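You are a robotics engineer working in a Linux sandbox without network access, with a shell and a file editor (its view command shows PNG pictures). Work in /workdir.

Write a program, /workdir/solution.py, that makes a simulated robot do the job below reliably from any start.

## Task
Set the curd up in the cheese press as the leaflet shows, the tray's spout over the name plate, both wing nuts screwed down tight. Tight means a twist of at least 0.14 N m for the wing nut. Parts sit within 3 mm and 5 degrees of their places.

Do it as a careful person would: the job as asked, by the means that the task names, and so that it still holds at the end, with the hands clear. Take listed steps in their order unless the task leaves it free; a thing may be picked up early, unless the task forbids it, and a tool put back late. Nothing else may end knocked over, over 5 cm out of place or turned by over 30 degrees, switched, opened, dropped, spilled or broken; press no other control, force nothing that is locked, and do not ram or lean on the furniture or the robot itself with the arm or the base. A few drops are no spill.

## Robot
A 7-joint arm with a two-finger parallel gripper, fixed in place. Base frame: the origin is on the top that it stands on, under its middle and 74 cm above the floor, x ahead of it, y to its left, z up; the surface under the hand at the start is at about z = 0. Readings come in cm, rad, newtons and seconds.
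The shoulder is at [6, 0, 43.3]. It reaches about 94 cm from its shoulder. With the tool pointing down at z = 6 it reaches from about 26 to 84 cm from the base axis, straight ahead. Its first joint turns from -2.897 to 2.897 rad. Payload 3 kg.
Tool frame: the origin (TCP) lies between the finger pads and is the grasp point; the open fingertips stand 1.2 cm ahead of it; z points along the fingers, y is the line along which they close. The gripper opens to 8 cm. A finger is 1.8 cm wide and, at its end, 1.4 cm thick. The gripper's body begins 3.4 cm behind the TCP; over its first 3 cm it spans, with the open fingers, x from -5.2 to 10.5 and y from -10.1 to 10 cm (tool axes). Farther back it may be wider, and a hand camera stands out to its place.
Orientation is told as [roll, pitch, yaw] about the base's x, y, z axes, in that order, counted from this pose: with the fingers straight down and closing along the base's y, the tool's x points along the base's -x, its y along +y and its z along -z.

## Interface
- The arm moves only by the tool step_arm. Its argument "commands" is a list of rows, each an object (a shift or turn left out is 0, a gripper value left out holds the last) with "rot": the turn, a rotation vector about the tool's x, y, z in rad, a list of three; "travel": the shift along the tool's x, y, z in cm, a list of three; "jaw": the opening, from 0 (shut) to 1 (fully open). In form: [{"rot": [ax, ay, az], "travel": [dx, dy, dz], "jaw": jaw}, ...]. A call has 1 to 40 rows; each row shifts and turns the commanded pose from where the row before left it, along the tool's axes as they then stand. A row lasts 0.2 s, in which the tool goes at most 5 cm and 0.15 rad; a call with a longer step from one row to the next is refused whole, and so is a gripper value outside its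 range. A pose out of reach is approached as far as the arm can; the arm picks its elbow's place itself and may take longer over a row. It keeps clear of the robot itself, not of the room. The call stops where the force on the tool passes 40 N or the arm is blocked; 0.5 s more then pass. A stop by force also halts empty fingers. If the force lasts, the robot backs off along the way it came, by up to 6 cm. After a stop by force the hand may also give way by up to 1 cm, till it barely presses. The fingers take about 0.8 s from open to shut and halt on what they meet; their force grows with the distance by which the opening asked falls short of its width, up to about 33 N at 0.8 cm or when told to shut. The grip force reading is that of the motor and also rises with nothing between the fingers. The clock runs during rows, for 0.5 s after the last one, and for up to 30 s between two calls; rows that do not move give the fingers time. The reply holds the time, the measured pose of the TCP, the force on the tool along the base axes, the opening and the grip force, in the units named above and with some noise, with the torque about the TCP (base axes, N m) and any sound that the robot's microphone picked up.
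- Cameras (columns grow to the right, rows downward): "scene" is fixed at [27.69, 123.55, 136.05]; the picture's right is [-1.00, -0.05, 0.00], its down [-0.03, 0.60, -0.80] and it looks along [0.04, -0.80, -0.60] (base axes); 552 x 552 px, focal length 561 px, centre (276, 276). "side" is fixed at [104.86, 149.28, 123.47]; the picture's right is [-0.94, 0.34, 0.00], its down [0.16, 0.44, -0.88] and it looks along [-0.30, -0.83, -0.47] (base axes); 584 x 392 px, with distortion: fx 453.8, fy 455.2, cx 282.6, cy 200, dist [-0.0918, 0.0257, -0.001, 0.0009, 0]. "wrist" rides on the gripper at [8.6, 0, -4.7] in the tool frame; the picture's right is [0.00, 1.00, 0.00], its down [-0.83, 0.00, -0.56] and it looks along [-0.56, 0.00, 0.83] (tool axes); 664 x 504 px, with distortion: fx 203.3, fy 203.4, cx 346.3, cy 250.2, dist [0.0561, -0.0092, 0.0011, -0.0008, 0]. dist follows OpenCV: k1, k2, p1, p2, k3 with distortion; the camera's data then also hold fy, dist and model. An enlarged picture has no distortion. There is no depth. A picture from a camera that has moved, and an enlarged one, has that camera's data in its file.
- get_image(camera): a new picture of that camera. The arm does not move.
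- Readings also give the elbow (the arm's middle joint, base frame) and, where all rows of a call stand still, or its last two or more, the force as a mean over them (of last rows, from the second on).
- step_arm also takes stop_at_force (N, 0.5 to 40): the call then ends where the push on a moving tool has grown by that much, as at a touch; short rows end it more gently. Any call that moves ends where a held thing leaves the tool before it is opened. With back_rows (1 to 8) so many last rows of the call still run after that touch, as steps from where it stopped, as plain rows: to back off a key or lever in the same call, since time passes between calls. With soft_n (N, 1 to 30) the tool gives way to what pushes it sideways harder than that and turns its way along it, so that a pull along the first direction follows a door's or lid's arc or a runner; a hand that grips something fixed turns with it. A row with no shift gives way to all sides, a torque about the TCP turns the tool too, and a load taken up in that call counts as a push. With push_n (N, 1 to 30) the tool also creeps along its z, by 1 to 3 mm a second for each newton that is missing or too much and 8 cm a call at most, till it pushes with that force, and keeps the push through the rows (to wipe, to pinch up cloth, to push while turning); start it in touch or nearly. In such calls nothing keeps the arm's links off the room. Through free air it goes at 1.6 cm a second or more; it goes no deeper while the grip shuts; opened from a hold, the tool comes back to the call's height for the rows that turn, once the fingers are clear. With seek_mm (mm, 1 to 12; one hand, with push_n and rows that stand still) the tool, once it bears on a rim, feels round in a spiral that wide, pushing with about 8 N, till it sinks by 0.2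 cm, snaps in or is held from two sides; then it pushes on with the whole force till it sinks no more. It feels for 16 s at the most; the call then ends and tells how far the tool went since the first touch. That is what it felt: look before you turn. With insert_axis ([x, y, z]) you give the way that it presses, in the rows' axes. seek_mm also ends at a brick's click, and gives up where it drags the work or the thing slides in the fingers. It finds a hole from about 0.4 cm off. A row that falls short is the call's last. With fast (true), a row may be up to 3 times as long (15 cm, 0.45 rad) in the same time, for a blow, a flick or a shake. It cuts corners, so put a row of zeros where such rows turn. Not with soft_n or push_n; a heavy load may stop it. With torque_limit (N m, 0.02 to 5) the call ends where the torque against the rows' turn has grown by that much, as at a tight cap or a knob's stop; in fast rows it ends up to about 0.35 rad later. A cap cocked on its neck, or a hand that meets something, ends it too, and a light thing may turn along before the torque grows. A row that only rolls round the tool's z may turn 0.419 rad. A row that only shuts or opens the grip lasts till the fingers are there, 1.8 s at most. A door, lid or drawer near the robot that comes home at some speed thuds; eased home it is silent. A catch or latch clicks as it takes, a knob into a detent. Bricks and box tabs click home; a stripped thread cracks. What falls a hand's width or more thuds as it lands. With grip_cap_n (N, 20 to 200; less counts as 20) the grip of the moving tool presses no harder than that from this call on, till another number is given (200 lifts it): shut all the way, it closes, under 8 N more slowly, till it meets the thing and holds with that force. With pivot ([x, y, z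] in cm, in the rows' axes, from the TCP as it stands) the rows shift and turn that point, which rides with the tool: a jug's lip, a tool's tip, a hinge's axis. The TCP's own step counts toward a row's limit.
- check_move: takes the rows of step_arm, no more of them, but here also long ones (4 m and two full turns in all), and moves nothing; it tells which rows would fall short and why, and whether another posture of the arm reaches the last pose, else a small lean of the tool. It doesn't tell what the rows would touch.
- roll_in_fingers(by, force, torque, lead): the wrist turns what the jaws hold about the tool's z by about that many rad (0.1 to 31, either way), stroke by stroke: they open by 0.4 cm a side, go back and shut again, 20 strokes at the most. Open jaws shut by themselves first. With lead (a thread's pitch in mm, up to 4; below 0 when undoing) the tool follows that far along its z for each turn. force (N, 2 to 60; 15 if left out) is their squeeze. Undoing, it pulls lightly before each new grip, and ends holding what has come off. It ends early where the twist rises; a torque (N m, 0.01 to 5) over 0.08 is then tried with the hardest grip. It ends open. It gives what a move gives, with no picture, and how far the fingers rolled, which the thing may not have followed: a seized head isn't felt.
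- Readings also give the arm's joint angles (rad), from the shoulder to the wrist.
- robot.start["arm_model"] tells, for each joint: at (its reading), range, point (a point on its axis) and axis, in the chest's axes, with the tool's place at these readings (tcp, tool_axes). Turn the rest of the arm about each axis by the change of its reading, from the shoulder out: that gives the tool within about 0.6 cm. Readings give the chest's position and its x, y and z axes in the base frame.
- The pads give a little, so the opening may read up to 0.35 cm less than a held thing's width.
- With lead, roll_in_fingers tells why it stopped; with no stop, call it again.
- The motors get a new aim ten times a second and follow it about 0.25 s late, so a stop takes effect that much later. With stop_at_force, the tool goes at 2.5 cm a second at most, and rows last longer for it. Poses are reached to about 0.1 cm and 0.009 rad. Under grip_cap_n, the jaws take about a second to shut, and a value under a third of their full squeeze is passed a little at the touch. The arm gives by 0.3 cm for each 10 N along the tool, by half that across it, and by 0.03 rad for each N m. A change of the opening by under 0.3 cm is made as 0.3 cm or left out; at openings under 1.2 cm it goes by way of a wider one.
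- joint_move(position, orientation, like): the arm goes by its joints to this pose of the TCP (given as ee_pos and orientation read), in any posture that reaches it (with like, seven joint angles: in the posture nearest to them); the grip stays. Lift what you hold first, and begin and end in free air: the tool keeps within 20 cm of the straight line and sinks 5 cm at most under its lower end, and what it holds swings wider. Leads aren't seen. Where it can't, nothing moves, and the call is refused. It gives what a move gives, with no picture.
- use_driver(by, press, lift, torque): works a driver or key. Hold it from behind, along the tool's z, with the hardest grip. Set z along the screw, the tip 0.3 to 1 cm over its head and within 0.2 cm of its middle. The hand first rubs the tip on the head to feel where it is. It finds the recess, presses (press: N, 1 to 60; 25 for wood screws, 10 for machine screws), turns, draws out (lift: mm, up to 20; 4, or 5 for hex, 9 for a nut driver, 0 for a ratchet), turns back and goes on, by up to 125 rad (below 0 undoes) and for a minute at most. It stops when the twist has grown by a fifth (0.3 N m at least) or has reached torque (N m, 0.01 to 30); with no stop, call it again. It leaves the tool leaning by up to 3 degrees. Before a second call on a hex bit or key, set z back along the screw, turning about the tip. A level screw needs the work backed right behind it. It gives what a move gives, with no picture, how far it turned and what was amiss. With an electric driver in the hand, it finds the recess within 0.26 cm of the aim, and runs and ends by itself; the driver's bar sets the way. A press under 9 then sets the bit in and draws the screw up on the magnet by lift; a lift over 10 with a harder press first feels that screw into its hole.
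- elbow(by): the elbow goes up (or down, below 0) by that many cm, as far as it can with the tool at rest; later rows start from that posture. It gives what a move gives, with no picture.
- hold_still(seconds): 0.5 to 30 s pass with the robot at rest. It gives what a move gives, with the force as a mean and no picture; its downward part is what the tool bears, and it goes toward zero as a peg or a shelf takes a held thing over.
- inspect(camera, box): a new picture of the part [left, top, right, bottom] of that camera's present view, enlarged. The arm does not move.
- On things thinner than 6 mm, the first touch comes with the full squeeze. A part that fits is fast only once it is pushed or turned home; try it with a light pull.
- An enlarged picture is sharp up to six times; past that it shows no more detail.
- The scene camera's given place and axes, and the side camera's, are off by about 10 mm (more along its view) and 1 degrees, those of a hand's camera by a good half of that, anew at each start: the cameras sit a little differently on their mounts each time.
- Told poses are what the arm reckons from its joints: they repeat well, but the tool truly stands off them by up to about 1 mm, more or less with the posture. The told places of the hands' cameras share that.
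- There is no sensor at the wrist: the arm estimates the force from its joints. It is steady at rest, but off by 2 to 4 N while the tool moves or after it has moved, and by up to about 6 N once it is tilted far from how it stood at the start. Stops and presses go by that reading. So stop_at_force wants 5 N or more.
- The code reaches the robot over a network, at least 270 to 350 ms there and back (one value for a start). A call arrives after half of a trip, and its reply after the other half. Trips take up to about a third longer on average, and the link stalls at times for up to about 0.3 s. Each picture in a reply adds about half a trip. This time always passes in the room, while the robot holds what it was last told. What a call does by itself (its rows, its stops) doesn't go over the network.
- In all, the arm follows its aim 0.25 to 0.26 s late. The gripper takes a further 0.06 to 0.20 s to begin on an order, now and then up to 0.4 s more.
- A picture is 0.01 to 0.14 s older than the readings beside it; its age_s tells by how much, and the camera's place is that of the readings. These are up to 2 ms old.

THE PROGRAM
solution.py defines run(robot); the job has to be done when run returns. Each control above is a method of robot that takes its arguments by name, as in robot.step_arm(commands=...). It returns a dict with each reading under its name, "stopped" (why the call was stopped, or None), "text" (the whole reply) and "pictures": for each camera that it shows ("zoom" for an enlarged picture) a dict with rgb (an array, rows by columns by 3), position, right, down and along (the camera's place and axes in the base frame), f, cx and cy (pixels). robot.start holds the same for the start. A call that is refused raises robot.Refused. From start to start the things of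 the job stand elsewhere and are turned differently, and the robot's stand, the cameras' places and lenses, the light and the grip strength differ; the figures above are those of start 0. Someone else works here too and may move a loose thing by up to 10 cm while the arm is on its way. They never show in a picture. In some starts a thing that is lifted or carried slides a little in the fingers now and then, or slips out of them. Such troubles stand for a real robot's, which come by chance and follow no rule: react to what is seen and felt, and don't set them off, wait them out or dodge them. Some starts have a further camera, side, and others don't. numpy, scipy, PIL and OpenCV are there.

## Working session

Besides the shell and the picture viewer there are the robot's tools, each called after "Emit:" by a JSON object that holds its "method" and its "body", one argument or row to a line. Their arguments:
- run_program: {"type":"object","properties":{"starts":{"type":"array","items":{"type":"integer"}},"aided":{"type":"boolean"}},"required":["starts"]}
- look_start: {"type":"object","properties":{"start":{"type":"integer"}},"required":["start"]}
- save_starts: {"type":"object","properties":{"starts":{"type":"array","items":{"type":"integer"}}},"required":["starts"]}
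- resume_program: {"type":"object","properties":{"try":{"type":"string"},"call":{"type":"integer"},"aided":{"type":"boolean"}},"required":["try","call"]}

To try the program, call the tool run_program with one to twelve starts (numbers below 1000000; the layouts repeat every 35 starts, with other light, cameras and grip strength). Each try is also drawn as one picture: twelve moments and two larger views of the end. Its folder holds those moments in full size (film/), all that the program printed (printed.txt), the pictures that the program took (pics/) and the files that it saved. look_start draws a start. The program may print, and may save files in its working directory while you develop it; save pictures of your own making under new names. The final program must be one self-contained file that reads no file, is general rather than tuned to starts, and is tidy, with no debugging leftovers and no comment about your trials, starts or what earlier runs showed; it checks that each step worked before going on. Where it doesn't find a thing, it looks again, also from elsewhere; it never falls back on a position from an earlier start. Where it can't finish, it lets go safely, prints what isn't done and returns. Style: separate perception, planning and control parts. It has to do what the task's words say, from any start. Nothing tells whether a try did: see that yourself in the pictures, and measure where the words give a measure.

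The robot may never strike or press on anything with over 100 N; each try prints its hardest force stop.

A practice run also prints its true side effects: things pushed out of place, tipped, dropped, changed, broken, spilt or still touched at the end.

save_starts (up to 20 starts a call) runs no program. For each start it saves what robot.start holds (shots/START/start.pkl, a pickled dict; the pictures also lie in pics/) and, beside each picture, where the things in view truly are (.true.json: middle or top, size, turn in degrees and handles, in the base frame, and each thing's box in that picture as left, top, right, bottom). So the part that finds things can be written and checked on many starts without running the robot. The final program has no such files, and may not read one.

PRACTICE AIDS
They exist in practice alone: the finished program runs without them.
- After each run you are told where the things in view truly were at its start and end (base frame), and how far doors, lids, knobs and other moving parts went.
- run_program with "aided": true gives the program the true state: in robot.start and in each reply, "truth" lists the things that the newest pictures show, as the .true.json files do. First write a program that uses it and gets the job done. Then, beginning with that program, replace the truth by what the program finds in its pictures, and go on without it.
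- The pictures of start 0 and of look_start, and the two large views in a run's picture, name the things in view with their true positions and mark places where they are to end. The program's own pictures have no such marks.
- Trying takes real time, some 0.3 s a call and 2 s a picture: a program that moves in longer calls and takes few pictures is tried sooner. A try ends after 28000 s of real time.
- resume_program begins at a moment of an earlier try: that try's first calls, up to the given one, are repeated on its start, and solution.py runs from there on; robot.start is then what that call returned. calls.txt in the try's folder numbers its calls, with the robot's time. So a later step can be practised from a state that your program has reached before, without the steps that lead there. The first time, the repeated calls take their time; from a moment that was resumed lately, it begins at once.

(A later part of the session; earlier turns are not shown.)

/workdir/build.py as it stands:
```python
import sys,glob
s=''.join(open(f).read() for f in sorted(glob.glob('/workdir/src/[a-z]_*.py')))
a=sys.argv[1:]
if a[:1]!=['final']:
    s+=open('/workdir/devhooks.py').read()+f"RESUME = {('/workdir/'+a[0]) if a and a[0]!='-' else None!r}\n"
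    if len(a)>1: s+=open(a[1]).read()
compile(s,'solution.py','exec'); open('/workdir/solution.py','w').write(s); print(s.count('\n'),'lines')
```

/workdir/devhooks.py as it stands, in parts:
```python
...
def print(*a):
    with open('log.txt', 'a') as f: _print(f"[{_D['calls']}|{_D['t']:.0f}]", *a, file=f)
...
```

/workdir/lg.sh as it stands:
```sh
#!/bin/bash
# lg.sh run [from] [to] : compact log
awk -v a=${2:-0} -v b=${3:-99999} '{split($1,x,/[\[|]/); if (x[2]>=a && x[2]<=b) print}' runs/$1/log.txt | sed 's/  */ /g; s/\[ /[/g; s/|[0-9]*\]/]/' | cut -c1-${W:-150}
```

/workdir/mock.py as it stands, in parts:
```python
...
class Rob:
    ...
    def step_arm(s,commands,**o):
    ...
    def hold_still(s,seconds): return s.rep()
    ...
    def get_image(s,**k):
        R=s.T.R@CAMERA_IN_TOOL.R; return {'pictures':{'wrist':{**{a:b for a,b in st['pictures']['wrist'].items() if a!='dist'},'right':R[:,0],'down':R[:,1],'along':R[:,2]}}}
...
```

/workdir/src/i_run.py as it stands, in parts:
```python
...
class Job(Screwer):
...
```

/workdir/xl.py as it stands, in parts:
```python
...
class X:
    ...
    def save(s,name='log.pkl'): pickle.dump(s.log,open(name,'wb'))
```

```bash
cd /workdir && W=150 ./lg.sh 044_start78 59 481 | grep -v "SURVEY\|press\|seat check"; for r in runs/044_start* runs/038_start*; do grep -B1 "close True 5.8" $r/log.txt | grep -A1 STOP | cut -c1-80; done | head -30
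```

```text
[59] STEP curd 0 cpu 26
[65] exam curd at [-33.14 -1.4 3.6 ] axis [0. -0. 1.] [0.78, 0.86]
[65] plan seat=True 0.1+0.3 tilt 0>0 lean 0 grip [0. 0. 3.3] w 5.8 cpu 0
[73] STOP row 2: the held thing left the tool [32.54, 69.82, 4.63] [-0.2, -0.1, 0.0]
[73] close True 5.8 4.58 13.1
[76] hand 0.40 d [0.32 0.01 0.87] rot [-0.4 12.1 0. ] w 5.21
[77] SOUND ['heard: thud']
[81] Setback with the curd: the part has slipped from the fingers
[108] exam curd at [-26.9 -1.57 4.11] axis [0.99 0.1 -0. ] [0.55, 0.5]
[108] plan seat=False 2.3+1.0 tilt 33>52 lean 8 grip [0.26 0. 3.15] w 5.8 cpu 2
[112] plan seat=False 2.6+1.0 tilt 33>52 lean 8 grip [0.26 0. 3.15] w 5.8 cpu 2
[119] STOP row 2: the held thing left the tool [32.54, 62.67, 4.09] [0.4, 1.2, 2.3]
[119] close True 5.8 4.61 14.6
[122] Setback with the curd: the part has slipped from the fingers
[146] exam curd at [-24.89 -1.53 4.14] axis [0.98 0.2 -0.01] [0.48, 0.47]
[146] plan seat=False 2.4+0.6 tilt 33>52 lean 8 grip [0.26 0. 3.75] w 5.8 cpu 3
[154] STOP row 3: the held thing left the tool [32.15, 62.76, 4.36] [1.8, -0.6, -0.9]
[154] close True 5.8 4.56 10.5
[157] Setback with the curd: the part has slipped from the fingers
[183] exam curd at [-27.03 -2.5 4.12] axis [0.95 0.32 0.01] [0.47, 0.4]
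[183] plan seat=False 2.6+0.4 tilt 34>60 lean 0 grip [0.26 0. 3.75] w 5.8 cpu 2
[190] STOP row 4: the held thing left the tool [30.87, 64.76, 4.33] [0.7, -0.8, -0.8]
[190] close True 5.8 5.26 1.1
[193] hand 0.24 d [0.27 -0.23 0.17] rot [0.1 -28.2 0.4] w 5.26
[196] Setback with the curd: the part has slipped from the fingers
[219] exam curd at [-28.21 -3.62 3.61] axis [-0. -0. 1.] [0.62, 0.55]
[219] plan seat=True 0.1+0.3 tilt 0>0 lean 0 grip [0. 0. 3.3] w 5.8 cpu 0
[227] STOP row 4: the held thing left the tool [30.34, 64.76, 4.53] [-0.6, -0.5, -0.6]
[227] close True 5.8 5.26 1.5
[230] hand 0.73 d [0.05 -0. 1.93] rot [-0.3 1.1 -0.2] w 5.26
[234] Setback with the curd: the part has slipped from the fingers
[261] exam curd at [-28.49 -3.11 3.6 ] axis [-0. -0. 1.] [0.61, 0.56]
[261] plan seat=True 0.1+0.3 tilt 0>0 lean 0 grip [0. 0. 3.3] w 5.8 cpu 0
[269] STOP row 4: the held thing left the tool [30.83, 64.91, 4.58] [2.0, 0.2, 0.0]
[269] close True 5.8 5.26 1.5
[272] hand 0.66 d [0.08 -0.01 1.1 ] rot [-0.3 1.5 -0.2] w 5.3
[273] SOUND ['heard: thud']
[276] Setback with the curd: the part has slipped from the fingers
[305] exam curd at [-28.54 -3.28 3.6 ] axis [-0. -0. 1.] [0.6, 0.56]
[305] plan seat=True 0.1+0.4 tilt 0>0 lean 0 grip [0. 0. 3.3] w 5.8 cpu 0
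[313] STOP row 4: the held thing left the tool [30.66, 65.1, 4.56] [0.3, -0.4, -0.7]
[313] close True 5.8 5.26 1.8
[316] hand 0.63 d [0.2 -0.01 1.3 ] rot [-0.1 -0.9 -0.2] w 5.28
[320] Setback with the curd: the part has slipped from the fingers
[347] exam curd at [-28.51 -3.1 3.58] axis [-0. -0. 1.] [0.62, 0.57]
[347] plan seat=True 0.1+0.4 tilt 0>0 lean 0 grip [0. 0. 3.3] w 5.8 cpu 0
[355] STOP row 3: the held thing left the tool [30.69, 64.97, 4.51] [-0.5, 1.1, 0.3]
[355] close True 5.8 5.26 1.1
[358] hand 0.64 d [0.12 0.03 0.88] rot [-0.4 -1.1 0.2] w 5.3
[359] STOP row 30: the held thing left the tool [30.7, 64.87, 23.83] [-0.2, 0.9, -2.9]
[359] SOUND ['heard: thud']
[361] Setback with the curd: the part has slipped from the fingers
[384] exam curd at [-28.6 -3.28 3.6 ] axis [-0. -0. 1.] [0.61, 0.54]
[384] plan seat=True 0.1+0.4 tilt 0>0 lean 0 grip [0. 0. 3.3] w 5.8 cpu 0
[392] STOP row 4: the held thing left the tool [30.65, 65.06, 4.49] [-0.5, 0.8, -0.8]
[392] close True 5.8 5.26 0.8
[395] hand 0.71 d [0.13 0.02 0.91] rot [0.1 1.5 0.3] w 5.3
[397] STOP row 23: the held thing left the tool [34.41, 52.6, 25.08] [0.2, 1.0, -2.3]
[398] SOUND ['heard: thud']
[400] Setback with the curd: the part has slipped from the fingers
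[429] exam curd at [-14.78 9.36 3.87] axis [-0.97 0.25 0. ] [0.58, 0.58]
[429] plan seat=False 3.1+0.8 tilt 33>60 lean 0 grip [0.26 0. 3.15] w 5.8 cpu 1
[433] plan seat=False 2.9+0.8 tilt 33>60 lean 0 grip [0.26 0. 3.15] w 5.8 cpu 2
[440] STOP row 2: the held thing left the tool [43.44, 52.1, 4.27] [0.8, -0.8, -0.1]
[440] close True 5.8 5.09 2.4
[443] hand 0.54 d [0.12 0.01 -0.02] rot [0.2 -1.6 0.3] w 5.09
[447] hand 0.70 d [-0.16 0.01 0.07] rot [-1. -10.4 -0.6] w 5.09
[455] exam curd at [-4.08 -11.56 3.63] axis [-0. -0. 1.] [0.64, 0.65]
[455] plan seat=True 0.2+0.4 tilt 0>0 lean 0 grip [0. 0. 3.3] w 5.8 cpu 0
[462] STOP row 2: the held thing left the tool [22.48, 40.54, 4.51] [0.5, -1.0, -0.5]
[462] close True 5.8 5.16 1.8
[465] hand 0.76 d [0.11 0. 0.12] rot [0. 0.1 0.1] w 5.16
[469] hand 0.62 d [-0.01 0.02 0.04] rot [-0.1 0.2 0.3] w 5.16
[469] seat shift [-0. -0.01 0. ]
[475] lower True [-0.04 -0.02 -0.04] drop 0.0 F [1.2 -0.9 -0.4]
[481] STEP mould 0 cpu 227
[75|134]      STOP row 4: the held thing left the tool [71.26, 25.4, 4.59] [-1.2
[75|134]   close True 5.8 5.25 2.6
[71|139]      STOP row 3: the held thing left the tool [27.9, 74.78, 4.53] [0.3,
[71|139]   close True 5.8 5.11 4.6
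[73|138]      STOP row 2: the held thing left the tool [32.54, 69.82, 4.63] [-0.
[73|138]   close True 5.8 4.58 13.1
--
[119|256]      STOP row 2: the held thing left the tool [32.54, 62.67, 4.09] [0.
[119|256]   close True 5.8 4.61 14.6
--
[154|333]      STOP row 3: the held thing left the tool [32.15, 62.76, 4.36] [1.
[154|333]   close True 5.8 4.56 10.5
--
[190|431]      STOP row 4: the held thing left the tool [30.87, 64.76, 4.33] [0.
[190|431]   close True 5.8 5.26 1.1
--
[227|521]      STOP row 4: the held thing left the tool [30.34, 64.76, 4.53] [-0
[227|521]   close True 5.8 5.26 1.5
--
[269|629]      STOP row 4: the held thing left the tool [30.83, 64.91, 4.58] [2.
[269|629]   close True 5.8 5.26 1.5
--
[313|743]      STOP row 4: the held thing left the tool [30.66, 65.1, 4.56] [0.3
[313|743]   close True 5.8 5.26 1.8
--
[355|845]      STOP row 3: the held thing left the tool [30.69, 64.97, 4.51] [-0
[355|845]   close True 5.8 5.26 1.1
--
[392|929]      STOP row 4: the held thing left the tool [30.65, 65.06, 4.49] [-0
[392|929]   close True 5.8 5.26 0.8
```

```bash
cd /workdir && sed -n 66,76p runs/044_start78/calls.txt; python3 - <<'EOF'
from PIL import Image
import glob
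r='runs/044_start78/'
fs=[glob.glob(r+f'ov_{n:04d}_*')[0] for n in (65,76,108,219,305,465)]
ims=[Image.open(f).resize((440,334)) for f in fs]
M=Image.new('RGB',(1320,668))
for k,i in enumerate(ims): M.paste(i,((k%3)*440,(k//3)*334))
M.save('/tmp/m.png')
EOF
cat > x_a.py <<'EOF'
def _run(s):
    r = s.arm.robot.r
    def show(a): return f"{a.get('time')}:{a.get('width')}/{a.get('gripper_force')} z{a['ee_pos'][2]}" + ('!' if a.get('stopped') else '')
    a = r.roll_in_fingers(by=-0.2, force=5, lead=-1.0); print(show(a), a['text'][:600])
    print(*[show(r.hold_still(seconds=0.5)) for _ in range(5)])
    print(show(r.step_arm(commands=[{'travel': [0, 0, -.5]}] * 4))); r.get_image(camera='wrist')
    print(*[show(r.hold_still(seconds=0.5)) for _ in range(3)])
Job.run = _run
Job.withdraw = lambda s: None
EOF
cp runs/044_start78/state_59.pkl runs/044_start78/state_72.pkl; python3 build.py runs/044_start78/state_72.pkl x_a.py
```

```text
66 128.5 s step_arm
67 130.2 s joint_move
68 130.5 s check_move
69 130.9 s inspect
70 132.3 s step_arm
71 135.2 s step_arm
72 137.1 s step_arm
73 138.5 s step_arm
74 141.7 s step_arm
75 143.6 s step_arm
76 143.9 s inspect
2993 lines
```

View /tmp/m.png

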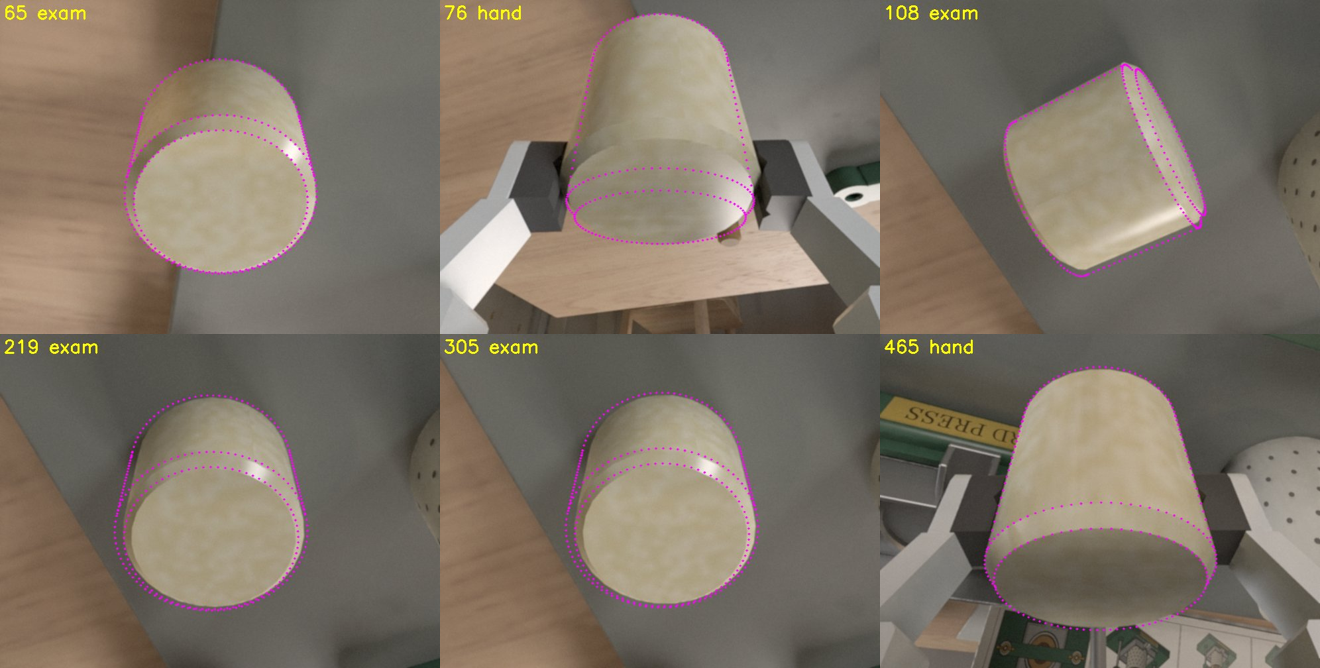

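Emit:
{"method": "resume_program", "body": {
  "try": "044_start78",
  "call": 72
}}

```text
start 78: the program ran to its end; ended at 156 s after 11 calls; force stops 0; side effects: cp curd broken; picture: runs/045_start78/film.png
truly, at the start (base frame, cm): whey tray middle [40.8, 56.5, 2.3], turned -90.0 degrees; drained curd middle [32.5, 69.7, 3.6], turned -80.0 degrees; cheese mould middle [26.7, 54.3, 4.5], turned -169.0 degrees; follower disc middle [16.6, 70.4, 2.8], turned 2.0 degrees; pressure block middle [42.5, 3.5, 2.6], turned 82.0 degrees; press crossbar middle [16.4, 53.3, 1.9], turned 94.0 degrees; press spring middle [31.4, 16.1, 2.6], turned -164.0 degrees; thick washer middle [35.0, 19.5, 2.3], turned -90.0 degrees; press spring middle [46.6, 35.8, 2.6], turned -44.0 degrees; thick washer middle [35.0, 12.5, 2.3], turned -90.0 degrees; wing nut middle [15.0, 33.2, 1.2], turned -159.0 degrees; wing nut middle [25.9, 6.4, 2.1], turned -87.0 degrees; cheese press bed middle [34.0, 36.5, 9.7], turned -90.0 degrees; grey dairy board middle [32.0, 36.5, 1.3], turned -90.0 degrees; yellow t-shirt middle [60.8, 20.5, 3.2], its own corners (two of the hem, then the upper outer ends) [[54.7, 20.2, 0.2], [60.1, 20.7, 0.1], [64.2, 10.4, 0.1], [55.8, 28.3, 0.1]], the middle of its top edge [69.1, 19.6, 0.3], 19% lying open; cheese press leaflet middle [61.4, 61.1, 13.3], turned -95.0 degrees
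truly, at the end (base frame, cm): whey tray middle [32.9, 36.5, 4.8], turned -90.0 degrees; drained curd middle [32.5, 69.7, 3.6], turned -72.0 degrees; cheese mould middle [26.7, 54.3, 4.5], turned -169.0 degrees; follower disc middle [16.6, 70.4, 2.8], turned 2.0 degrees; pressure block middle [42.5, 3.5, 2.6], turned 82.0 degrees; press crossbar middle [16.4, 53.3, 1.9], turned 94.0 degrees; press spring middle [31.4, 16.1, 2.6], turned -164.0 degrees; thick washer middle [35.0, 19.5, 2.3], turned -90.0 degrees; press spring middle [46.6, 35.8, 2.6], turned -44.0 degrees; thick washer middle [35.0, 12.5, 2.3], turned -90.0 degrees; wing nut middle [15.0, 33.2, 1.2], turned -159.0 degrees; wing nut middle [25.9, 6.7, 2.0], turned -87.0 degrees; cheese press leaflet middle [61.4, 61.1, 13.3], turned -95.0 degrees; cheese press bed middle [34.0, 36.5, 9.7], turned -90.0 degrees; grey dairy board middle [32.0, 36.5, 1.3], turned -90.0 degrees
```

```bash
cd /workdir && cat runs/045_start78/log.txt
```

```text
[72|0] 143.1:6.05/0.1 z4.59 time: 143.1
ee_pos: [32.61, 69.68, 4.59]
orientation: [0.002, 0.005, 2.992]
contact_force: [0.2, -0.1, -0.8]
mean force: [-0.16, -0.32, -0.1]
ft_torque: [0.0, -0.15, -0.03]
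width: 6.05
gripper_force: 0.1
joint angles: [1.152, 1.229, 0.082, 1.115, -0.117, 0.801, -1.731]
elbow: [18.62, 29.97, 46.1]
chest position: [-0.0, 0.0, 43.3]
chest axes: [[1.0, 0.0, 0.0], [0.0, 1.0, 0.0], [0.0, 0.0, 1.0]]
fingers rolled: -0.209
strokes: 1
[72|0] 144.5:6.05/0.1 z4.59 145.9:6.05/0.0 z4.59 147.2:6.05/0.1 z4.59 148.6:6.05/0.1 z4.59 150.0:6.05/0.1 z4.59
[72|0] 151.7:6.05/0.1 z6.56
[72|0] 153.6:6.05/0.0 z6.55 154.9:6.05/0.0 z6.55 156.2:6.05/0.1 z6.55
[72|0] The press is set up, and both wing nuts are tight.
[72|0] END cpu 1
```

```bash
cd /workdir && cat > t21.py <<'EOF'
import re,glob,sys
for r in sorted(sum((glob.glob(f'runs/{p}_start*') for p in sys.argv[1:]),[])):
    cur=None; out={}; 
    try: L=open(r+'/log.txt').read().split('\n')
    except: continue
    for l in L:
        m=re.search(r'STEP (\w+)',l)
        if m: cur=m.group(1)[:3]
        m=re.search(r'hand ([\d.]+) d \[(.*?)\] rot \[(.*?)\] w ([\d.]+)',l)
        if m:
            d=[float(x) for x in m.group(2).split()]; rot=[float(x) for x in m.group(3).split()]
            if cur=='cur': out.setdefault(cur,[]).append(f"{d[2]:.1f}@{m.group(4)}")
            elif abs(d[2])>.25 or abs(rot[1])>4: out.setdefault(cur,[]).append(f"{d[2]:.1f}/{rot[1]:.0f}")
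        if 'slipped' in l: out.setdefault(cur,[]).append('X')
    print(r[5:], ' | '.join(k+' '+' '.join(v[:6]) for k,v in out.items() if k)[:200])
EOF
python3 t21.py 031 038 044
```

```text
031_start61 cur 0.2@5.07 -0.0@5.07 | spr -0.0/-12 -0.1/-8
031_start62 cur 0.1@5.07 0.0@5.07 | fol 0.5/0 | spr 0.1/-6 -0.0/9
031_start63 cur 0.1@5.04 0.0@5.04
031_start64 cur 0.1@5.04 -0.0@5.04 | cro 1.2/2 | spr -0.1/-7 0.1/-6
031_start65 cur 0.1@5.05 0.0@5.02 | win X X
031_start66 cur 0.1@5.02 0.1@5.02 | blo -0.0/-5 | spr -0.0/-7
031_start67 tra 0.4/0 X | cur 0.1@5.15 0.0@5.15 | spr 0.1/-6
031_start68 cur 0.8@4.99 X -0.1@4.86 0.4@4.86 0.1@4.91 0.0@4.91
031_start69 cur X 0.1@4.9 0.0@4.9
031_start89 cur 0.1@4.86 0.0@4.86 | spr 0.1/7
038_start100 cur 1.4@5.26 -0.0@5.26 | fol X
038_start101 cur 0.4@5.3 0.2@5.3
038_start102 tra 0.4/1 | cur 0.1@5.25 0.0@5.25
038_start103 cur 0.0@5.12 0.1@5.12 | spr 0.1/-5
038_start104 cur 0.1@5.28 X 1.0@5.3 0.4@5.28 0.9@5.3 0.5@5.28 | spr X 0.3/1
038_start70 cur 0.5@5.35 0.1@5.35
038_start96 cur 0.3@5.28 1.0@5.25 0.3@5.25
038_start97 cur 0.3@5.28 1.0@5.28 0.0@5.28 | spr -0.0/8 | win 0.2/11
038_start98 cur 0.2@5.32 0.2@5.32
038_start99 cur 0.1@5.27 0.5@5.27 0.0@5.26 | cro 0.3/1
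044_start71 cur 0.2@5.35 0.0@5.35 | win 0.4/2 0.4/1
044_start72 cur 0.2@5.25 0.0@5.25
044_start73 cur 0.1@5.27 0.2@5.27 | spr 0.2/-6
044_start74 cur 0.8@5.36 0.9@5.28 0.0@5.28 | cro 0.3/8
044_start75 cur 0.1@5.3 -0.0@5.3 | win X
044_start76 cur 0.2@5.08 -0.0@5.08 | fol X | cro X | spr 0.0/-8 | win X
044_start77 cur 0.1@5.3 0.7@5.3 -0.1@5.3 | cro 1.2/10 0.5/-1
044_start78 cur 0.9@5.21 X X X 0.2@5.26 X | spr 0.1/-7 | win 0.3/31
044_start79 cur 0.2@5.17 0.1@5.17 | fol X | cro 0.3/0 | spr -0.1/-11 | was 0.6/-1 | win X X
044_start80 cur 0.1@5.33 1.1@5.33 0.1@5.33 | cro 0.5/-0 X
044_start81 cur 0.7@5.29 0.3@5.29 | spr 0.2/-6 | win -0.5/-28 0.9/0 X
044_start82 cur 0.0@5.29 0.1@5.29
```

```bash
cd /workdir && sed -n 1,161p src/b_shapes.py
```

```text
# ======================================================================================
# The shapes of the things. A part's origin is the middle of its underside, z its axis.
# The press's origin is on the table under its middle, x toward a post, the name plate
# at -y.
# ======================================================================================

SIDES = (-1, 1)
BOARD_TOP, BED_TOP, RAIL_TOP = 1.2, 3.6, 2.0
POST_X, POST_RADIUS, POST_TOP, THREAD_FOOT = 8.5, 0.395, 18.3, 15.4
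THREAD_PITCH = 0.125


def round_part(radius, height, bore=0.0, mouth=0.0, step=0.1):
    rings = [(r, z, 0, 0) for r in (radius, mouth) if r for z in (0, height)]
    return Shape([Tube(radius, 0, height, bore)], rings=rings,
                 walls=[(radius, 0, height, 0, 0)], step=step)


def tray_shapes():
    """The whole tray, and the tray as its spout alone shows it."""
    out, inner, high, gap, lip, end, low, floor = 5.0, 4.72, 2.18, 0.79, 1.1, 7.4, 1.7, 0.45
    solids = [box((-out, out), (-out, out), (0, floor)), box((-out, out), (inner, out), (0, high)),
              Tube(4.2, 0, 0.78, 3.85), box((-lip, lip), (-end, -out), (0, floor))]
    spout, walls = [((-gap, -end, floor), (gap, -end, floor))], []
    for s in SIDES:
        solids += [box((s * inner, s * out), (-out, out), (0, high)),
                   box((s * gap, s * out), (-out, -inner), (0, high)),
                   box((s * gap, s * lip), (-end, -out), (0, low))]
        spout += [((s * w, -out, z), (s * w, -end, z))
                  for w, z in ((gap, low), (lip, low), (gap, floor))]
        for w in (out, inner):
            walls += [((0, w, high), (s * w, w, high)), ((s * w, w, high), (s * w, -w, high)),
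                      ((s * w, -w, high), (s * gap, -w, high))]
    rings = [(3.76, 0.64, 0, 0), (3.92, 0.8, 0, 0), (4.24, 0.8, 0, 0)]
    return Shape(solids, walls + spout, rings, step=0.25), Shape(solids, spout, step=0.12)


def crossbar_shape():
    half, high, boss = 1.2, 1.4, 1.4
    solids = [box((-7.6, 7.6), (-half, half), (0.05, high - 0.05))]
    solids += [Tube(boss, 0, high, 0.46, (s * POST_X, 0)) for s in SIDES]
    lines = [((-7.6, s * half, z), (7.6, s * half, z)) for s in SIDES for z in (0.07, high - 0.07)]
    rings = [(r, z, s * POST_X, 0) for s in SIDES for r in (boss, 0.54) for z in (0, high)]
    return Shape(solids, lines, rings, [(boss, 0, high, s * POST_X, 0) for s in SIDES])


def wing_nut_shape():
    radius, high, half = 0.825, 1.2, 0.178
    wing = [(0.7, 0.2), (1.5, 0.5), (2.1, 1.4), (2.0, 2.1), (1.3, 2.1), (0.7, 1.25)]
    solids, lines = [Tube(radius, 0, high, 0.42)], []
    for s in SIDES:
        solids.append(Hull([(s * x, t * half, z) for x, z in wing for t in SIDES]))
        lines += [((s * a[0], t * half, a[1]), (s * b[0], t * half, b[1]))
                  for a, b in zip(wing, wing[1:]) for t in SIDES]
        lines += [((s * x, -half, z), (s * x, half, z)) for x, z in wing[1:5]]
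    rings = [(r, z, 0, 0) for r in (radius, 0.48) for z in (0, high)]
    return Shape(solids, lines, rings, [(radius, 0, high, 0, 0)], step=0.08)


def press_shape():
    out, inner, rim = 5.7, 5.07, 4.11
    solids = [box((-11, 11), (-6.5, 6.5), (BOARD_TOP, BED_TOP - 0.1))]
    for s in SIDES:
        solids += [box((-out, out), (s * inner, s * out), (BED_TOP - 0.1, rim - 0.1)),
                   box((s * inner, s * out), (-out, out), (BED_TOP - 0.1, rim - 0.1)),
                   Tube(POST_RADIUS, BED_TOP, POST_TOP - 0.1, at=(s * POST_X, 0)),
                   Tube(0.95, BED_TOP, BED_TOP + 0.8, at=(s * POST_X, 0))]
    lines = (rectangle(out, out, rim) + rectangle(5.27, 5.27, rim) + rectangle(out, out, BED_TOP)
             + rectangle(inner, inner, BED_TOP) + rectangle(10.92, 6.42, BED_TOP - 0.08))
    walls = [(POST_RADIUS, BED_TOP + 1.2, POST_TOP - 0.2, s * POST_X, 0) for s in SIDES]
    rings = [(POST_RADIUS, THREAD_FOOT, s * POST_X, 0) for s in SIDES]
    return Shape(solids, lines, rings, walls, step=0.3)


def post_tips(xs):
    return Shape([Tube(POST_RADIUS, -9, -0.13, at=(x, 0)) for x in xs],
                 rings=[(0.29, 0, x, 0) for x in xs],
                 walls=[(POST_RADIUS, -1.3, -0.2, x, 0) for x in xs], step=0.05)


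def board_shape():
    solids = [box((-34, 34), (-18, 14), (0, BOARD_TOP)),
              box((14.5, 26.5), (0, 2), (BOARD_TOP, RAIL_TOP))]
    solids += [Tube(0.36, BOARD_TOP, 2.5, at=(x, 9)) for x in (16, 22)]
    corners = [(-33.95, -17.95), (33.95, -17.95), (33.95, 13.95), (-33.95, 13.95)]
    return Shape(solids, loop([(x, y, BOARD_TOP) for x, y in corners]), step=1.0)


def leaflet_shape():
    """A card that leans back from its foot, the middle of which is the origin."""
    face = [(-21, 0, 0), (21, 0, 0), (21, 9.6, 26.5), (-21, 9.6, 26.5)]
    return Shape([Hull(face + [(-21, 19.3, 0), (21, 19.3, 0)])], loop(face), step=1.0)


TRAY, SPOUT = tray_shapes()
CURD = Shape([Tube(2.9, 0.3, 4.5), Tube(2.6, 0, 4.8)], walls=[(2.9, 0.3, 4.5, 0, 0)],
             rings=[(2.9, 0.3, 0, 0), (2.9, 4.5, 0, 0), (2.59, 4.8, 0, 0)], play=0.25)
MOULD = round_part(3.695, 6.6, bore=3.22, mouth=3.35, step=0.25)
FOLLOWER = Shape([Tube(3.08, 0.17, 1.0), Tube(2.9, 0, 1.0), Tube(0.8, 1.0, 3.1)],
                 rings=[(3.08, 0.17, 0, 0), (3.08, 1.0, 0, 0), (0.8, 1.0, 0, 0), (0.6, 3.2, 0, 0)],
                 walls=[(3.08, 0.17, 1.0, 0, 0), (0.8, 1.0, 3.0, 0, 0)], step=0.15)
BLOCK = round_part(1.895, 2.8, bore=0.86, mouth=0.93)
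CROSSBAR = crossbar_shape()
SPRING = Shape([Tube(0.79, 0.1, 2.7), Tube(0.68, 0, 2.8)], walls=[(0.79, 0.2, 2.6, 0, 0)],
               rings=[(0.79, 0.07, 0, 0), (0.79, 2.73, 0, 0)], step=0.08, coil=True)
WASHER = round_part(1.2, 0.5, bore=0.44, mouth=0.53, step=0.08)
WING_NUT = wing_nut_shape()
PRESS = press_shape()
POST_TIP, POST_PAIR = post_tips([0]), post_tips([-POST_X, POST_X])
BOARD = board_shape()
LEAFLET = leaflet_shape()
KEPT_FREE = Shape([Tube(9, 0, 2)])
ROBOT_STAND = Shape([box((-30, 14.7), (-13.1, 21.7), (6.4, 10)), Tube(8.5, 10, 50, at=(6, 0))])

FINGERTIP_Z, FULL_OPENING, PAD_MIDDLE = 1.2, 8.0, (0.0, 0.0, 0.35)


def finger_solids(opening):
    solids = []
    for s in SIDES:
        y = s * opening / 2
        pad = [(x, y + s * d, z) for d in (0, 1.4) for w, z in ((0.89, -0.47), (0.89, 0.95),
                                                                 (0.65, FINGERTIP_Z))
               for x in (-w, w)]
        shank = [(x, y + s * d, z) for w, ds, z in ((0.89, (0.8, 1.4), -0.45),
                                                    (1.05, (1.9, 2.6), -2.3))
                 for x in (-w, w) for d in ds]
        root = box((-1.05, 1.05), (y + s * 1.2, y + s * 2.6), (-3.5, -2.3))
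        solids += [Hull(pad), Hull(shank), root]
    return solids


def hand_solids():
    lens = Pose([8.85, 0, -6.35], turn(Y * -34 * DEG))
    return [Hull([(x, y, z) for w, z in ((1.9, -3.4), (2.4, -10.5))
                  for x in (-w, w) for y in (-10.2, 10.2)]
                 + [(x, y, -10.5) for x in (-3.1, 3.1) for y in (-7, 7)]),
            box((-5.25, -2.0), (-1.75, 1.75), (-8.1, -4.4)),
            Hull(lens(list(itertools.product((-1.25, 1.25), repeat=3)))),
            Hull([(x, y, z + d) for x, z in ((2.5, -10), (8, -7))
                  for y in (-0.6, 0.6) for d in (-0.7, 0.7)]),
            Tube(3.3, -10.5, -8.8), Tube(4.6, -27, -10.3),
            box((-3.1, 3.1), (-10, 10), (-15.5, -10.3))]


@functools.lru_cache(maxsize=None)
def hand_shape(opening):
    return Shape(finger_solids(opening) + hand_solids()[:2])


def open_fingers_shape(sides):
    """The edges that the hand's camera sees of the fully open fingers."""
    edges = [((0.849, 0.963, -0.38), (0.839, 0.968, 0.95)), ((0.8, 0.823, -0.489), (-0.9, 0.821, -0.49)),
             ((0.847, 1.461, -0.39), (0.832, 1.457, 0.95)), ((0.695, 0.15, 1.178), (0.72, 1.25, 1.174)),
             ((-0.935, 0.1, -0.434), (-0.941, 0.72, -0.447)), ((0.826, 0.1, -0.439), (0.834, 0.75, -0.447)),
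             ((-0.951, 0.855, -0.565), (-1.056, 1.574, -1.809)),
             ((0.848, 1.566, -0.444), (1.004, 2.231, -1.683)),
             ((0.865, 0.851, -0.56), (0.953, 1.588, -1.807))]
    cores = [box((-0.7, 0.7), (s * 4.1, s * 5.3), (-0.3, 1.0)) for s in sides]
    return Shape(cores, [(np.array(e) + 4 * Y) * (1, s, 1) for e in edges for s in sides], step=0.06)
```

```bash
cd /workdir; ls; wc -l src/*; ls runs | tail -40
```

```text
__pycache__
ba.py
build.py
cal1.pkl
cal1.py
cal2.py
cal3.pkl
cal3.py
col.pkl
dev.py
devhooks.py
dl.py
dv.py
e1.py
e2.py
e3.py
e4.py
ed.py
gt.py
kin_test.py
lg.sh
meas1.py
meas2.py
meas3.py
meas4.py
meas5.py
mock.py
mont.py
mounts.pkl
pics
runs
shots
show.py
solution.py
src
start0
summ.py
t1.py
t10.py
t11.py
t12.py
t13.py
t14.py
t15.py
t16.py
t17.py
t18.py
t19.py
t2.py
t20.py
t21.py
t3.py
t4.py
t5.py
t6.py
t7.py
t8.py
t9.py
tri_f.py
truth.py
worlds.pkl
x_a.py
x_c.py
x_curd.py
x_e.py
x_r.py
x_screw.py
xl.py
xl2.py
xl3.py
   379 src/a_geometry.py
   161 src/b_shapes.py
   188 src/b_z_kinds.py
   209 src/c_view.py
   430 src/d_search.py
   149 src/e_arm.py
   443 src/f_plan.py
   343 src/g_control.py
   268 src/h_job.py
   101 src/h_screw.py
   141 src/i_run.py
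  2812 total
031_start65
031_start66
031_start67
031_start68
031_start69
031_start89
032_start68
033_start68
034_start68
035_start68
036_start0
037_start63
038_start100
038_start101
038_start102
038_start103
038_start104
038_start70
038_start96
038_start97
038_start98
038_start99
039_start99
040_start99
041_start96
042_start104
043_start104
044_start71
044_start72
044_start73
044_start74
044_start75
044_start76
044_start77
044_start78
044_start79
044_start80
044_start81
044_start82
045_start78
```

```bash
cd /workdir; cat src/h_job.py
```

```text
# ======================================================================================
# Control: handling the parts
# ======================================================================================

HOVER_GAP = 2.2
SOFT_SQUEEZE = 0.55
NUDGES = [(0, 0), (0, 0), (0.17, 0), (-0.17, 0), (0, 0.17), (0, -0.17), (0.33, 0), (-0.33, 0)]


class Handler(Rover):
    def hover_over(self, part, tool, opening):
        """The pose from which the fingers go straight to a grip, with their tips over the part."""
        out = self.planner.way_out(tool)
        depth = (part.corners @ out).max() - (tool(finger_points(opening)) @ out).min()
        return self.kinematics.within_span(tool.shifted(out * max(depth + 2, 4)), 0, FULL_STRETCH)

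    def pick_up(self, kind, pick, views):
        """Takes a part as planned; tells False if a last look showed it lying otherwise."""
        arm, scene, grip = self.arm, self.scene, pick.grip
        part = Part(kind, pick.part)
        others = scene.others(part)
        hover = self.hover_over(part, pick.tool, grip.opening)
        arm.set_jaws(grip.opening)
        self.travel(hover, pick.tool)
        if not arm.reaches([pick.tool]):
            self.planner.unreached.append(pick.tool)
            return False
        view, screens = self.look(padded(part, 1.5)), scene.screens + others
        seen = sharpened(part, [view, *views], scene.ground, screens, 0.25)[1]
        seen = fit(seen, [view], narrowing(0.2), slack(0.2, 0.01, 0.1, 1), screens)
        if (likeness(seen, [view], screens, 0.4) < 0.6 * SURE
                and support(seen, [view], screens, 0.4) < 1.3 * SURE):
            self.planner.unreached.append(pick.tool)
            raise Setback(f"the {part.kind.name} has gone from under the hand")
        shift = (seen.pose @ grip.tool).twist_from(pick.tool)
        if abs(shift[2]) > 0.25 or np.linalg.norm(shift[:2]) > 0.5 or angle(seen.pose.axis,
                                                                            part.pose.axis) > 0.14:
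            scene.loose = others + [seen]
            views.append(view)
            return False
        shift *= (1, 1, 0, 0, 0, 1)
        tool, hover = pick.tool.nudged(shift), hover.nudged(shift)
        arm.settle(hover, 0.1)
        out = unit(hover.p - tool.p)
        touched = arm.feel(tool.shifted(0.6 * out), GENTLE, 7) or arm.feel(tool, CREEP, 6)
        if touched and (arm.tool.p - tool.p) @ out > 0.3:
            arm.follow([hover], 1.0)
            self.planner.unreached.append(pick.tool)
            raise Setback(f"the fingers met something on their way to the {part.kind.name}")
        if not self.close_on(kind, grip.width):
            arm.set_jaws(grip.opening)
            arm.follow([hover], 1.0)
            raise Setback(f"the fingers did not close on the {kind.name} as they should")
        scene.loose = others
        self.note_held(part.placed(grip.tool.inv()))
        if kind.soft and abs(grip.tool.R[1, 1]) > 0.9:
            self.held.shape = Squashed(kind.shape, (arm.width + 0.05) / grip.width)
        snagged = all(arm.feel(tool.shifted(out), GENTLE, 15) for _ in range(2))
        if snagged or arm.follow([hover], 1.2):
            self.check_hold()
            self.let_go(grip)
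            raise Setback(f"the {kind.name} was not lifted")
        self.look_in_hand()
        return True

    def close_on(self, kind, width):
        """Shuts the fingers on a part; tells whether they hold what they should.

        A soft part gets a single order, as the jaws begin each order with a hard push.
        """
        arm = self.arm
        if kind.soft:
            arm.send([{"jaw": (width - SOFT_SQUEEZE) / FULL_OPENING}, {}, {}, {}])
        else:
            arm.set_jaws(0.0)
        self.grip_width = arm.width
        return arm.grips_something() if kind.soft else -0.45 < arm.width - width < 0.35

    def look_in_hand(self, beside=np.zeros((0, 3))):
        """Notes how the held part sits between the pads now, and gives the view."""
        self.check_hold()
        expected = self.held.placed(self.arm.tool @ self.held.pose)
        view = self.look(np.vstack([padded(expected, 1.0), beside]))
        score, part = in_hand(expected.placed(view.tool @ self.held.pose), view)
        if score > 0.3:
            self.held = part.placed(view.tool.inv() @ part.pose)
        return view

    @property
    def grip(self):
        squash = SOFT_SQUEEZE * self.held.kind.soft
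        return Grip(self.held.pose.inv(), self.arm.width + squash, 0.0, True)

    def let_go(self, grip):
        """Opens the fingers and draws them away; gives the part as it was when let go."""
        arm = self.arm
        part = self.held.placed(arm.tool @ self.held.pose)
        arm.set_jaws(grip.release)
        self.note_held(None)
        arm.follow([self.hover_over(part, arm.tool, grip.release)], 1.2)
        return part

    def put_aside(self, upright, avoided=()):
        """Sets the held part down on a free spot of the board."""
        arm, grip = self.arm, self.grip
        part = self.held.placed(arm.tool @ self.held.pose)
        put = self.planner.laying_down(part, grip, upright, avoided)
        self.travel(put.tool and put.tool.shifted(3 * Z), put.tool)
        self.look_in_hand()
        lowest = (put.tool @ self.held.pose)(part.shape.corners)[:, 2].min()
        tool = put.tool.shifted(Z * max(BOARD_TOP + 0.06 - lowest, -0.1))
        arm.feel(tool.shifted(0.7 * Z), GENTLE, 6) or arm.feel(tool, CREEP, 6)
        part = self.let_go(grip)
        self.scene.loose.append(part)
        return part

    def guide_for(self, step):
        """The body by which a step's part is lined up, and how far a fit may move it."""
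        scene = self.scene
        top = scene.press.pose @ Pose([step.side * POST_X, 0, POST_TOP])
        if step.side or step.kind is CROSSBAR_KIND:
            return Body(POST_TIP if step.side else POST_PAIR, top), slack(0.2, 0.015, 0.1, 0.15)
        below = {FOLLOWER_KIND: MOULD_KIND, BLOCK_KIND: FOLLOWER_KIND}.get(step.kind)
        if below:
            return next(p for p in scene.stack if p.kind is below), slack(0.2, 0.03, 0.3, 1)
        return scene.press, slack(0.1, 0.02, 0.05, 0.4)

    def sight_seat(self, step):
        """With the part in hand over its seat, measures both; gives the seat's pose."""
        guide, leeway = self.guide_for(step)
        seat = seat_of(step, self.scene.press)
        view = self.look_in_hand(padded(guide, 0.7) if guide.shape is not POST_TIP
                                 else around(guide.pose.p - 0.7 * Z, 1.3))
        screens = [self.held.placed(view.tool @ self.held.pose)] + [
            body for body in self.scene.stack if body.shape is not guide.shape]
        shifts = [0 * X] + [0.2 * R[0] for R in yaws(6)] * (guide.shape in (POST_TIP, POST_PAIR))
        score, seen = best(refit(guide.placed(guide.pose.shifted(shift)), [view], (0.4, 0.15),
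                                 leeway, screens, 0.15) for shift in shifts)
        if score < max(0.2, 0.45 - 0.08 * self.setbacks):
            raise Setback("the seat is not seen where it was")
        if guide.shape is PRESS:
            self.scene.press = seen
        place = seen.pose.p
        if isinstance(guide, Part):
            # This guide has play itself: the aim leans toward the bed's middle and draws it there.
            place = place + np.clip((seat.p - place) / 2, -0.08, 0.08)
        return Pose(np.r_[place[:2], seat.p[2]],
                    seen.pose.R if guide.shape in (PRESS, POST_PAIR) else seat.R)

    def squared_to(self, seat):
        """The tool's pose that has the held part upright on a seat, turned as little as may be."""
        kind, R = self.held.kind, self.arm.tool.R @ self.held.pose.R
        if kind in (TRAY_KIND, CROSSBAR_KIND):
            R = max(seat.R @ yaws(kind.turns), key=lambda other: np.sum(other * R))
        return Pose(seat.p, swing(R[:, 2], Z) @ R) @ self.held.pose.inv()

    def insert(self, step):
        """Brings the held part down its guide onto its seat, and lets it go."""
        for _ in range(3):
            put = self.planner.insertion(step, self.grip)
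            if not put.tool:
                break
            if self.seat_from(step, put):
                return self.let_go(self.grip)
            self.planner.unreached.append(put.tool)
        raise Setback(f"the {step.kind.name} does not go onto its seat")

    def seat_from(self, step, put):
        """Tries to seat the held part with the hand as planned; tells whether it sits."""
        arm, kind = self.arm, step.kind
        entry, drop = kind.entry - kind.seat, put.part.p[2] - seat_of(step, self.scene.press).p[2]
        to_lookout = Z * (entry + HOVER_GAP)
        if kind is CROSSBAR_KIND:
            to_lookout = to_lookout - 5.0 * self.scene.press.pose.R[:, 1]
        self.travel(put.tool.shifted(to_lookout - drop * Z), put.tool)
        for tries, nudge in enumerate(NUDGES):
            tool = self.squared_to(self.sight_seat(step))
            if arm.miss(tool.shifted(to_lookout)) > 0.35:
                arm.settle(tool.shifted(to_lookout), 0.1)
                tool = self.squared_to(self.sight_seat(step))
            across = unit(tool.R[:, 1] * (1, 1, 0))
            aim = tool.shifted(nudge[0] * np.cross(Z, across) + nudge[1] * across)
            arm.settle(aim.shifted(Z * to_lookout[2]), 0.5)
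            if self.lower(aim, entry, drop) and (kind is not NUT_KIND or self.start_thread()):
                return True
            height = arm.tool.p[2] - tool.p[2]
            arm.follow([arm.tool.shifted(Z * (to_lookout[2] - height))], 1.0)
            arm.settle(tool.shifted(to_lookout), 0.3)
            if tries and height > entry + 0.8:
                break
        return False

    def lower(self, tool, entry, drop):
        """Lowers the hand to drop over a pose, past a guide's entry; tells if it got there."""
        arm, kind = self.arm, self.held.kind
        enough = drop + kind.proud

        def height():
            return arm.tool.p[2] - tool.p[2]

        def sink(goal, pace, force):
            """A touch that comes twice at one height is real, and the way past it is felt for."""
            while height() > enough or goal < drop:
                before = height()
                if before < goal or not arm.feel(arm.tool.shifted((goal - before) * Z), pace, force):
                    break
                if height() < enough or not self.still_holds():
                    return False
                if height() > before - 0.08:
                    if height() > kind.seeks_below:
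                        return False
                    arm.seek_down()
                    if height() > before - 0.25 or height() < enough:
                        return False
            return True

        def level():
            """A crossbar that rests on a post swings between the pads, with no force to tell."""
            if kind is CROSSBAR_KIND:
                self.look_in_hand()
            return kind is not CROSSBAR_KIND or angle(arm.tool.R @ self.held.pose.axis, Z) < 2 * DEG

        if not arm.feel(tool.shifted((entry + 0.6) * Z), GENTLE, 6):
            arm.settle(tool.shifted((entry + 0.6) * Z))
            if entry - drop < 1.3 or (sink(entry - 0.6, CREEP, 6) and level()
                                      and sink(drop + 0.6, GENTLE, 8)):
                sink(drop - 0.08, CREEP, 6)
        self.check_hold()
        return height() < enough

    def start_thread(self):
        """Turns the held nut on the post's tip, and tells whether a light pull finds it fast."""
        arm, nut = self.arm, self.arm.tool(self.held.pose.p)
        arm.follow([turned_about(nut, arm.tool, -by) for by in np.linspace(0, STARTING_TURN, 15)[1:]],
                   push_n=5, torque_limit=0.7)
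        fast = arm.feel(arm.tool.shifted(0.6 * Z), CREEP, 7)
        return bool(fast) and self.still_holds()

    def look_at_seat(self, step, rotation):
        """(likeness, part, views) for what shows on a step's seat, from two sides."""
        scene, kind = self.scene, step.kind
        ideal = Part(kind, Pose(seat_of(step, scene.press).p, swing(rotation[:, 2], Z) @ rotation))
        views = self.look_from_two_sides(around(ideal.middle + kind.shape.middle[2] * Z, 0.4),
                                         12 + 1.2 * kind.shape.reach, padded(ideal, 1.2), 0.5)
        starts = [ideal.placed(ideal.pose.shifted(rise * Z)) for rise in (0, 0.3, 1.2)]
        if kind is NUT_KIND:
            starts = [ideal.placed(ideal.pose.shifted(rise * Z)).turned(R)
                      for rise in (0, -0.5) for R in yaws(8, np.pi)]
        _, seen = best(refit(start, views, (0.5, 0.25, 0.12), slack(0.3, 0.2, 3, 8), scene.screens, 0.2)
                       for start in starts)
        if kind is TRAY_KIND:
            seen = by_its_spout(seen, views, scene.screens)[1]
        return likeness(seen, views, scene.screens, 0.2, give=0.1), seen, views

    def check_seat(self, step, rotation, least=0.25):
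        """Notes the part that shows on a seat as seated, or as loose; gives it and the views."""
        score, part, views = self.look_at_seat(step, rotation)
        if score < least:
            raise Setback(f"no {step.kind.name} is seen on its seat")
        if not sits_in_place(step, part, self.scene.press):
            self.measure_press()
        if sits_in_place(step, part, self.scene.press):
            self.scene.note_seated(step, part)
        else:
            self.scene.loose = self.scene.others(part) + [part]
        return part, views
```

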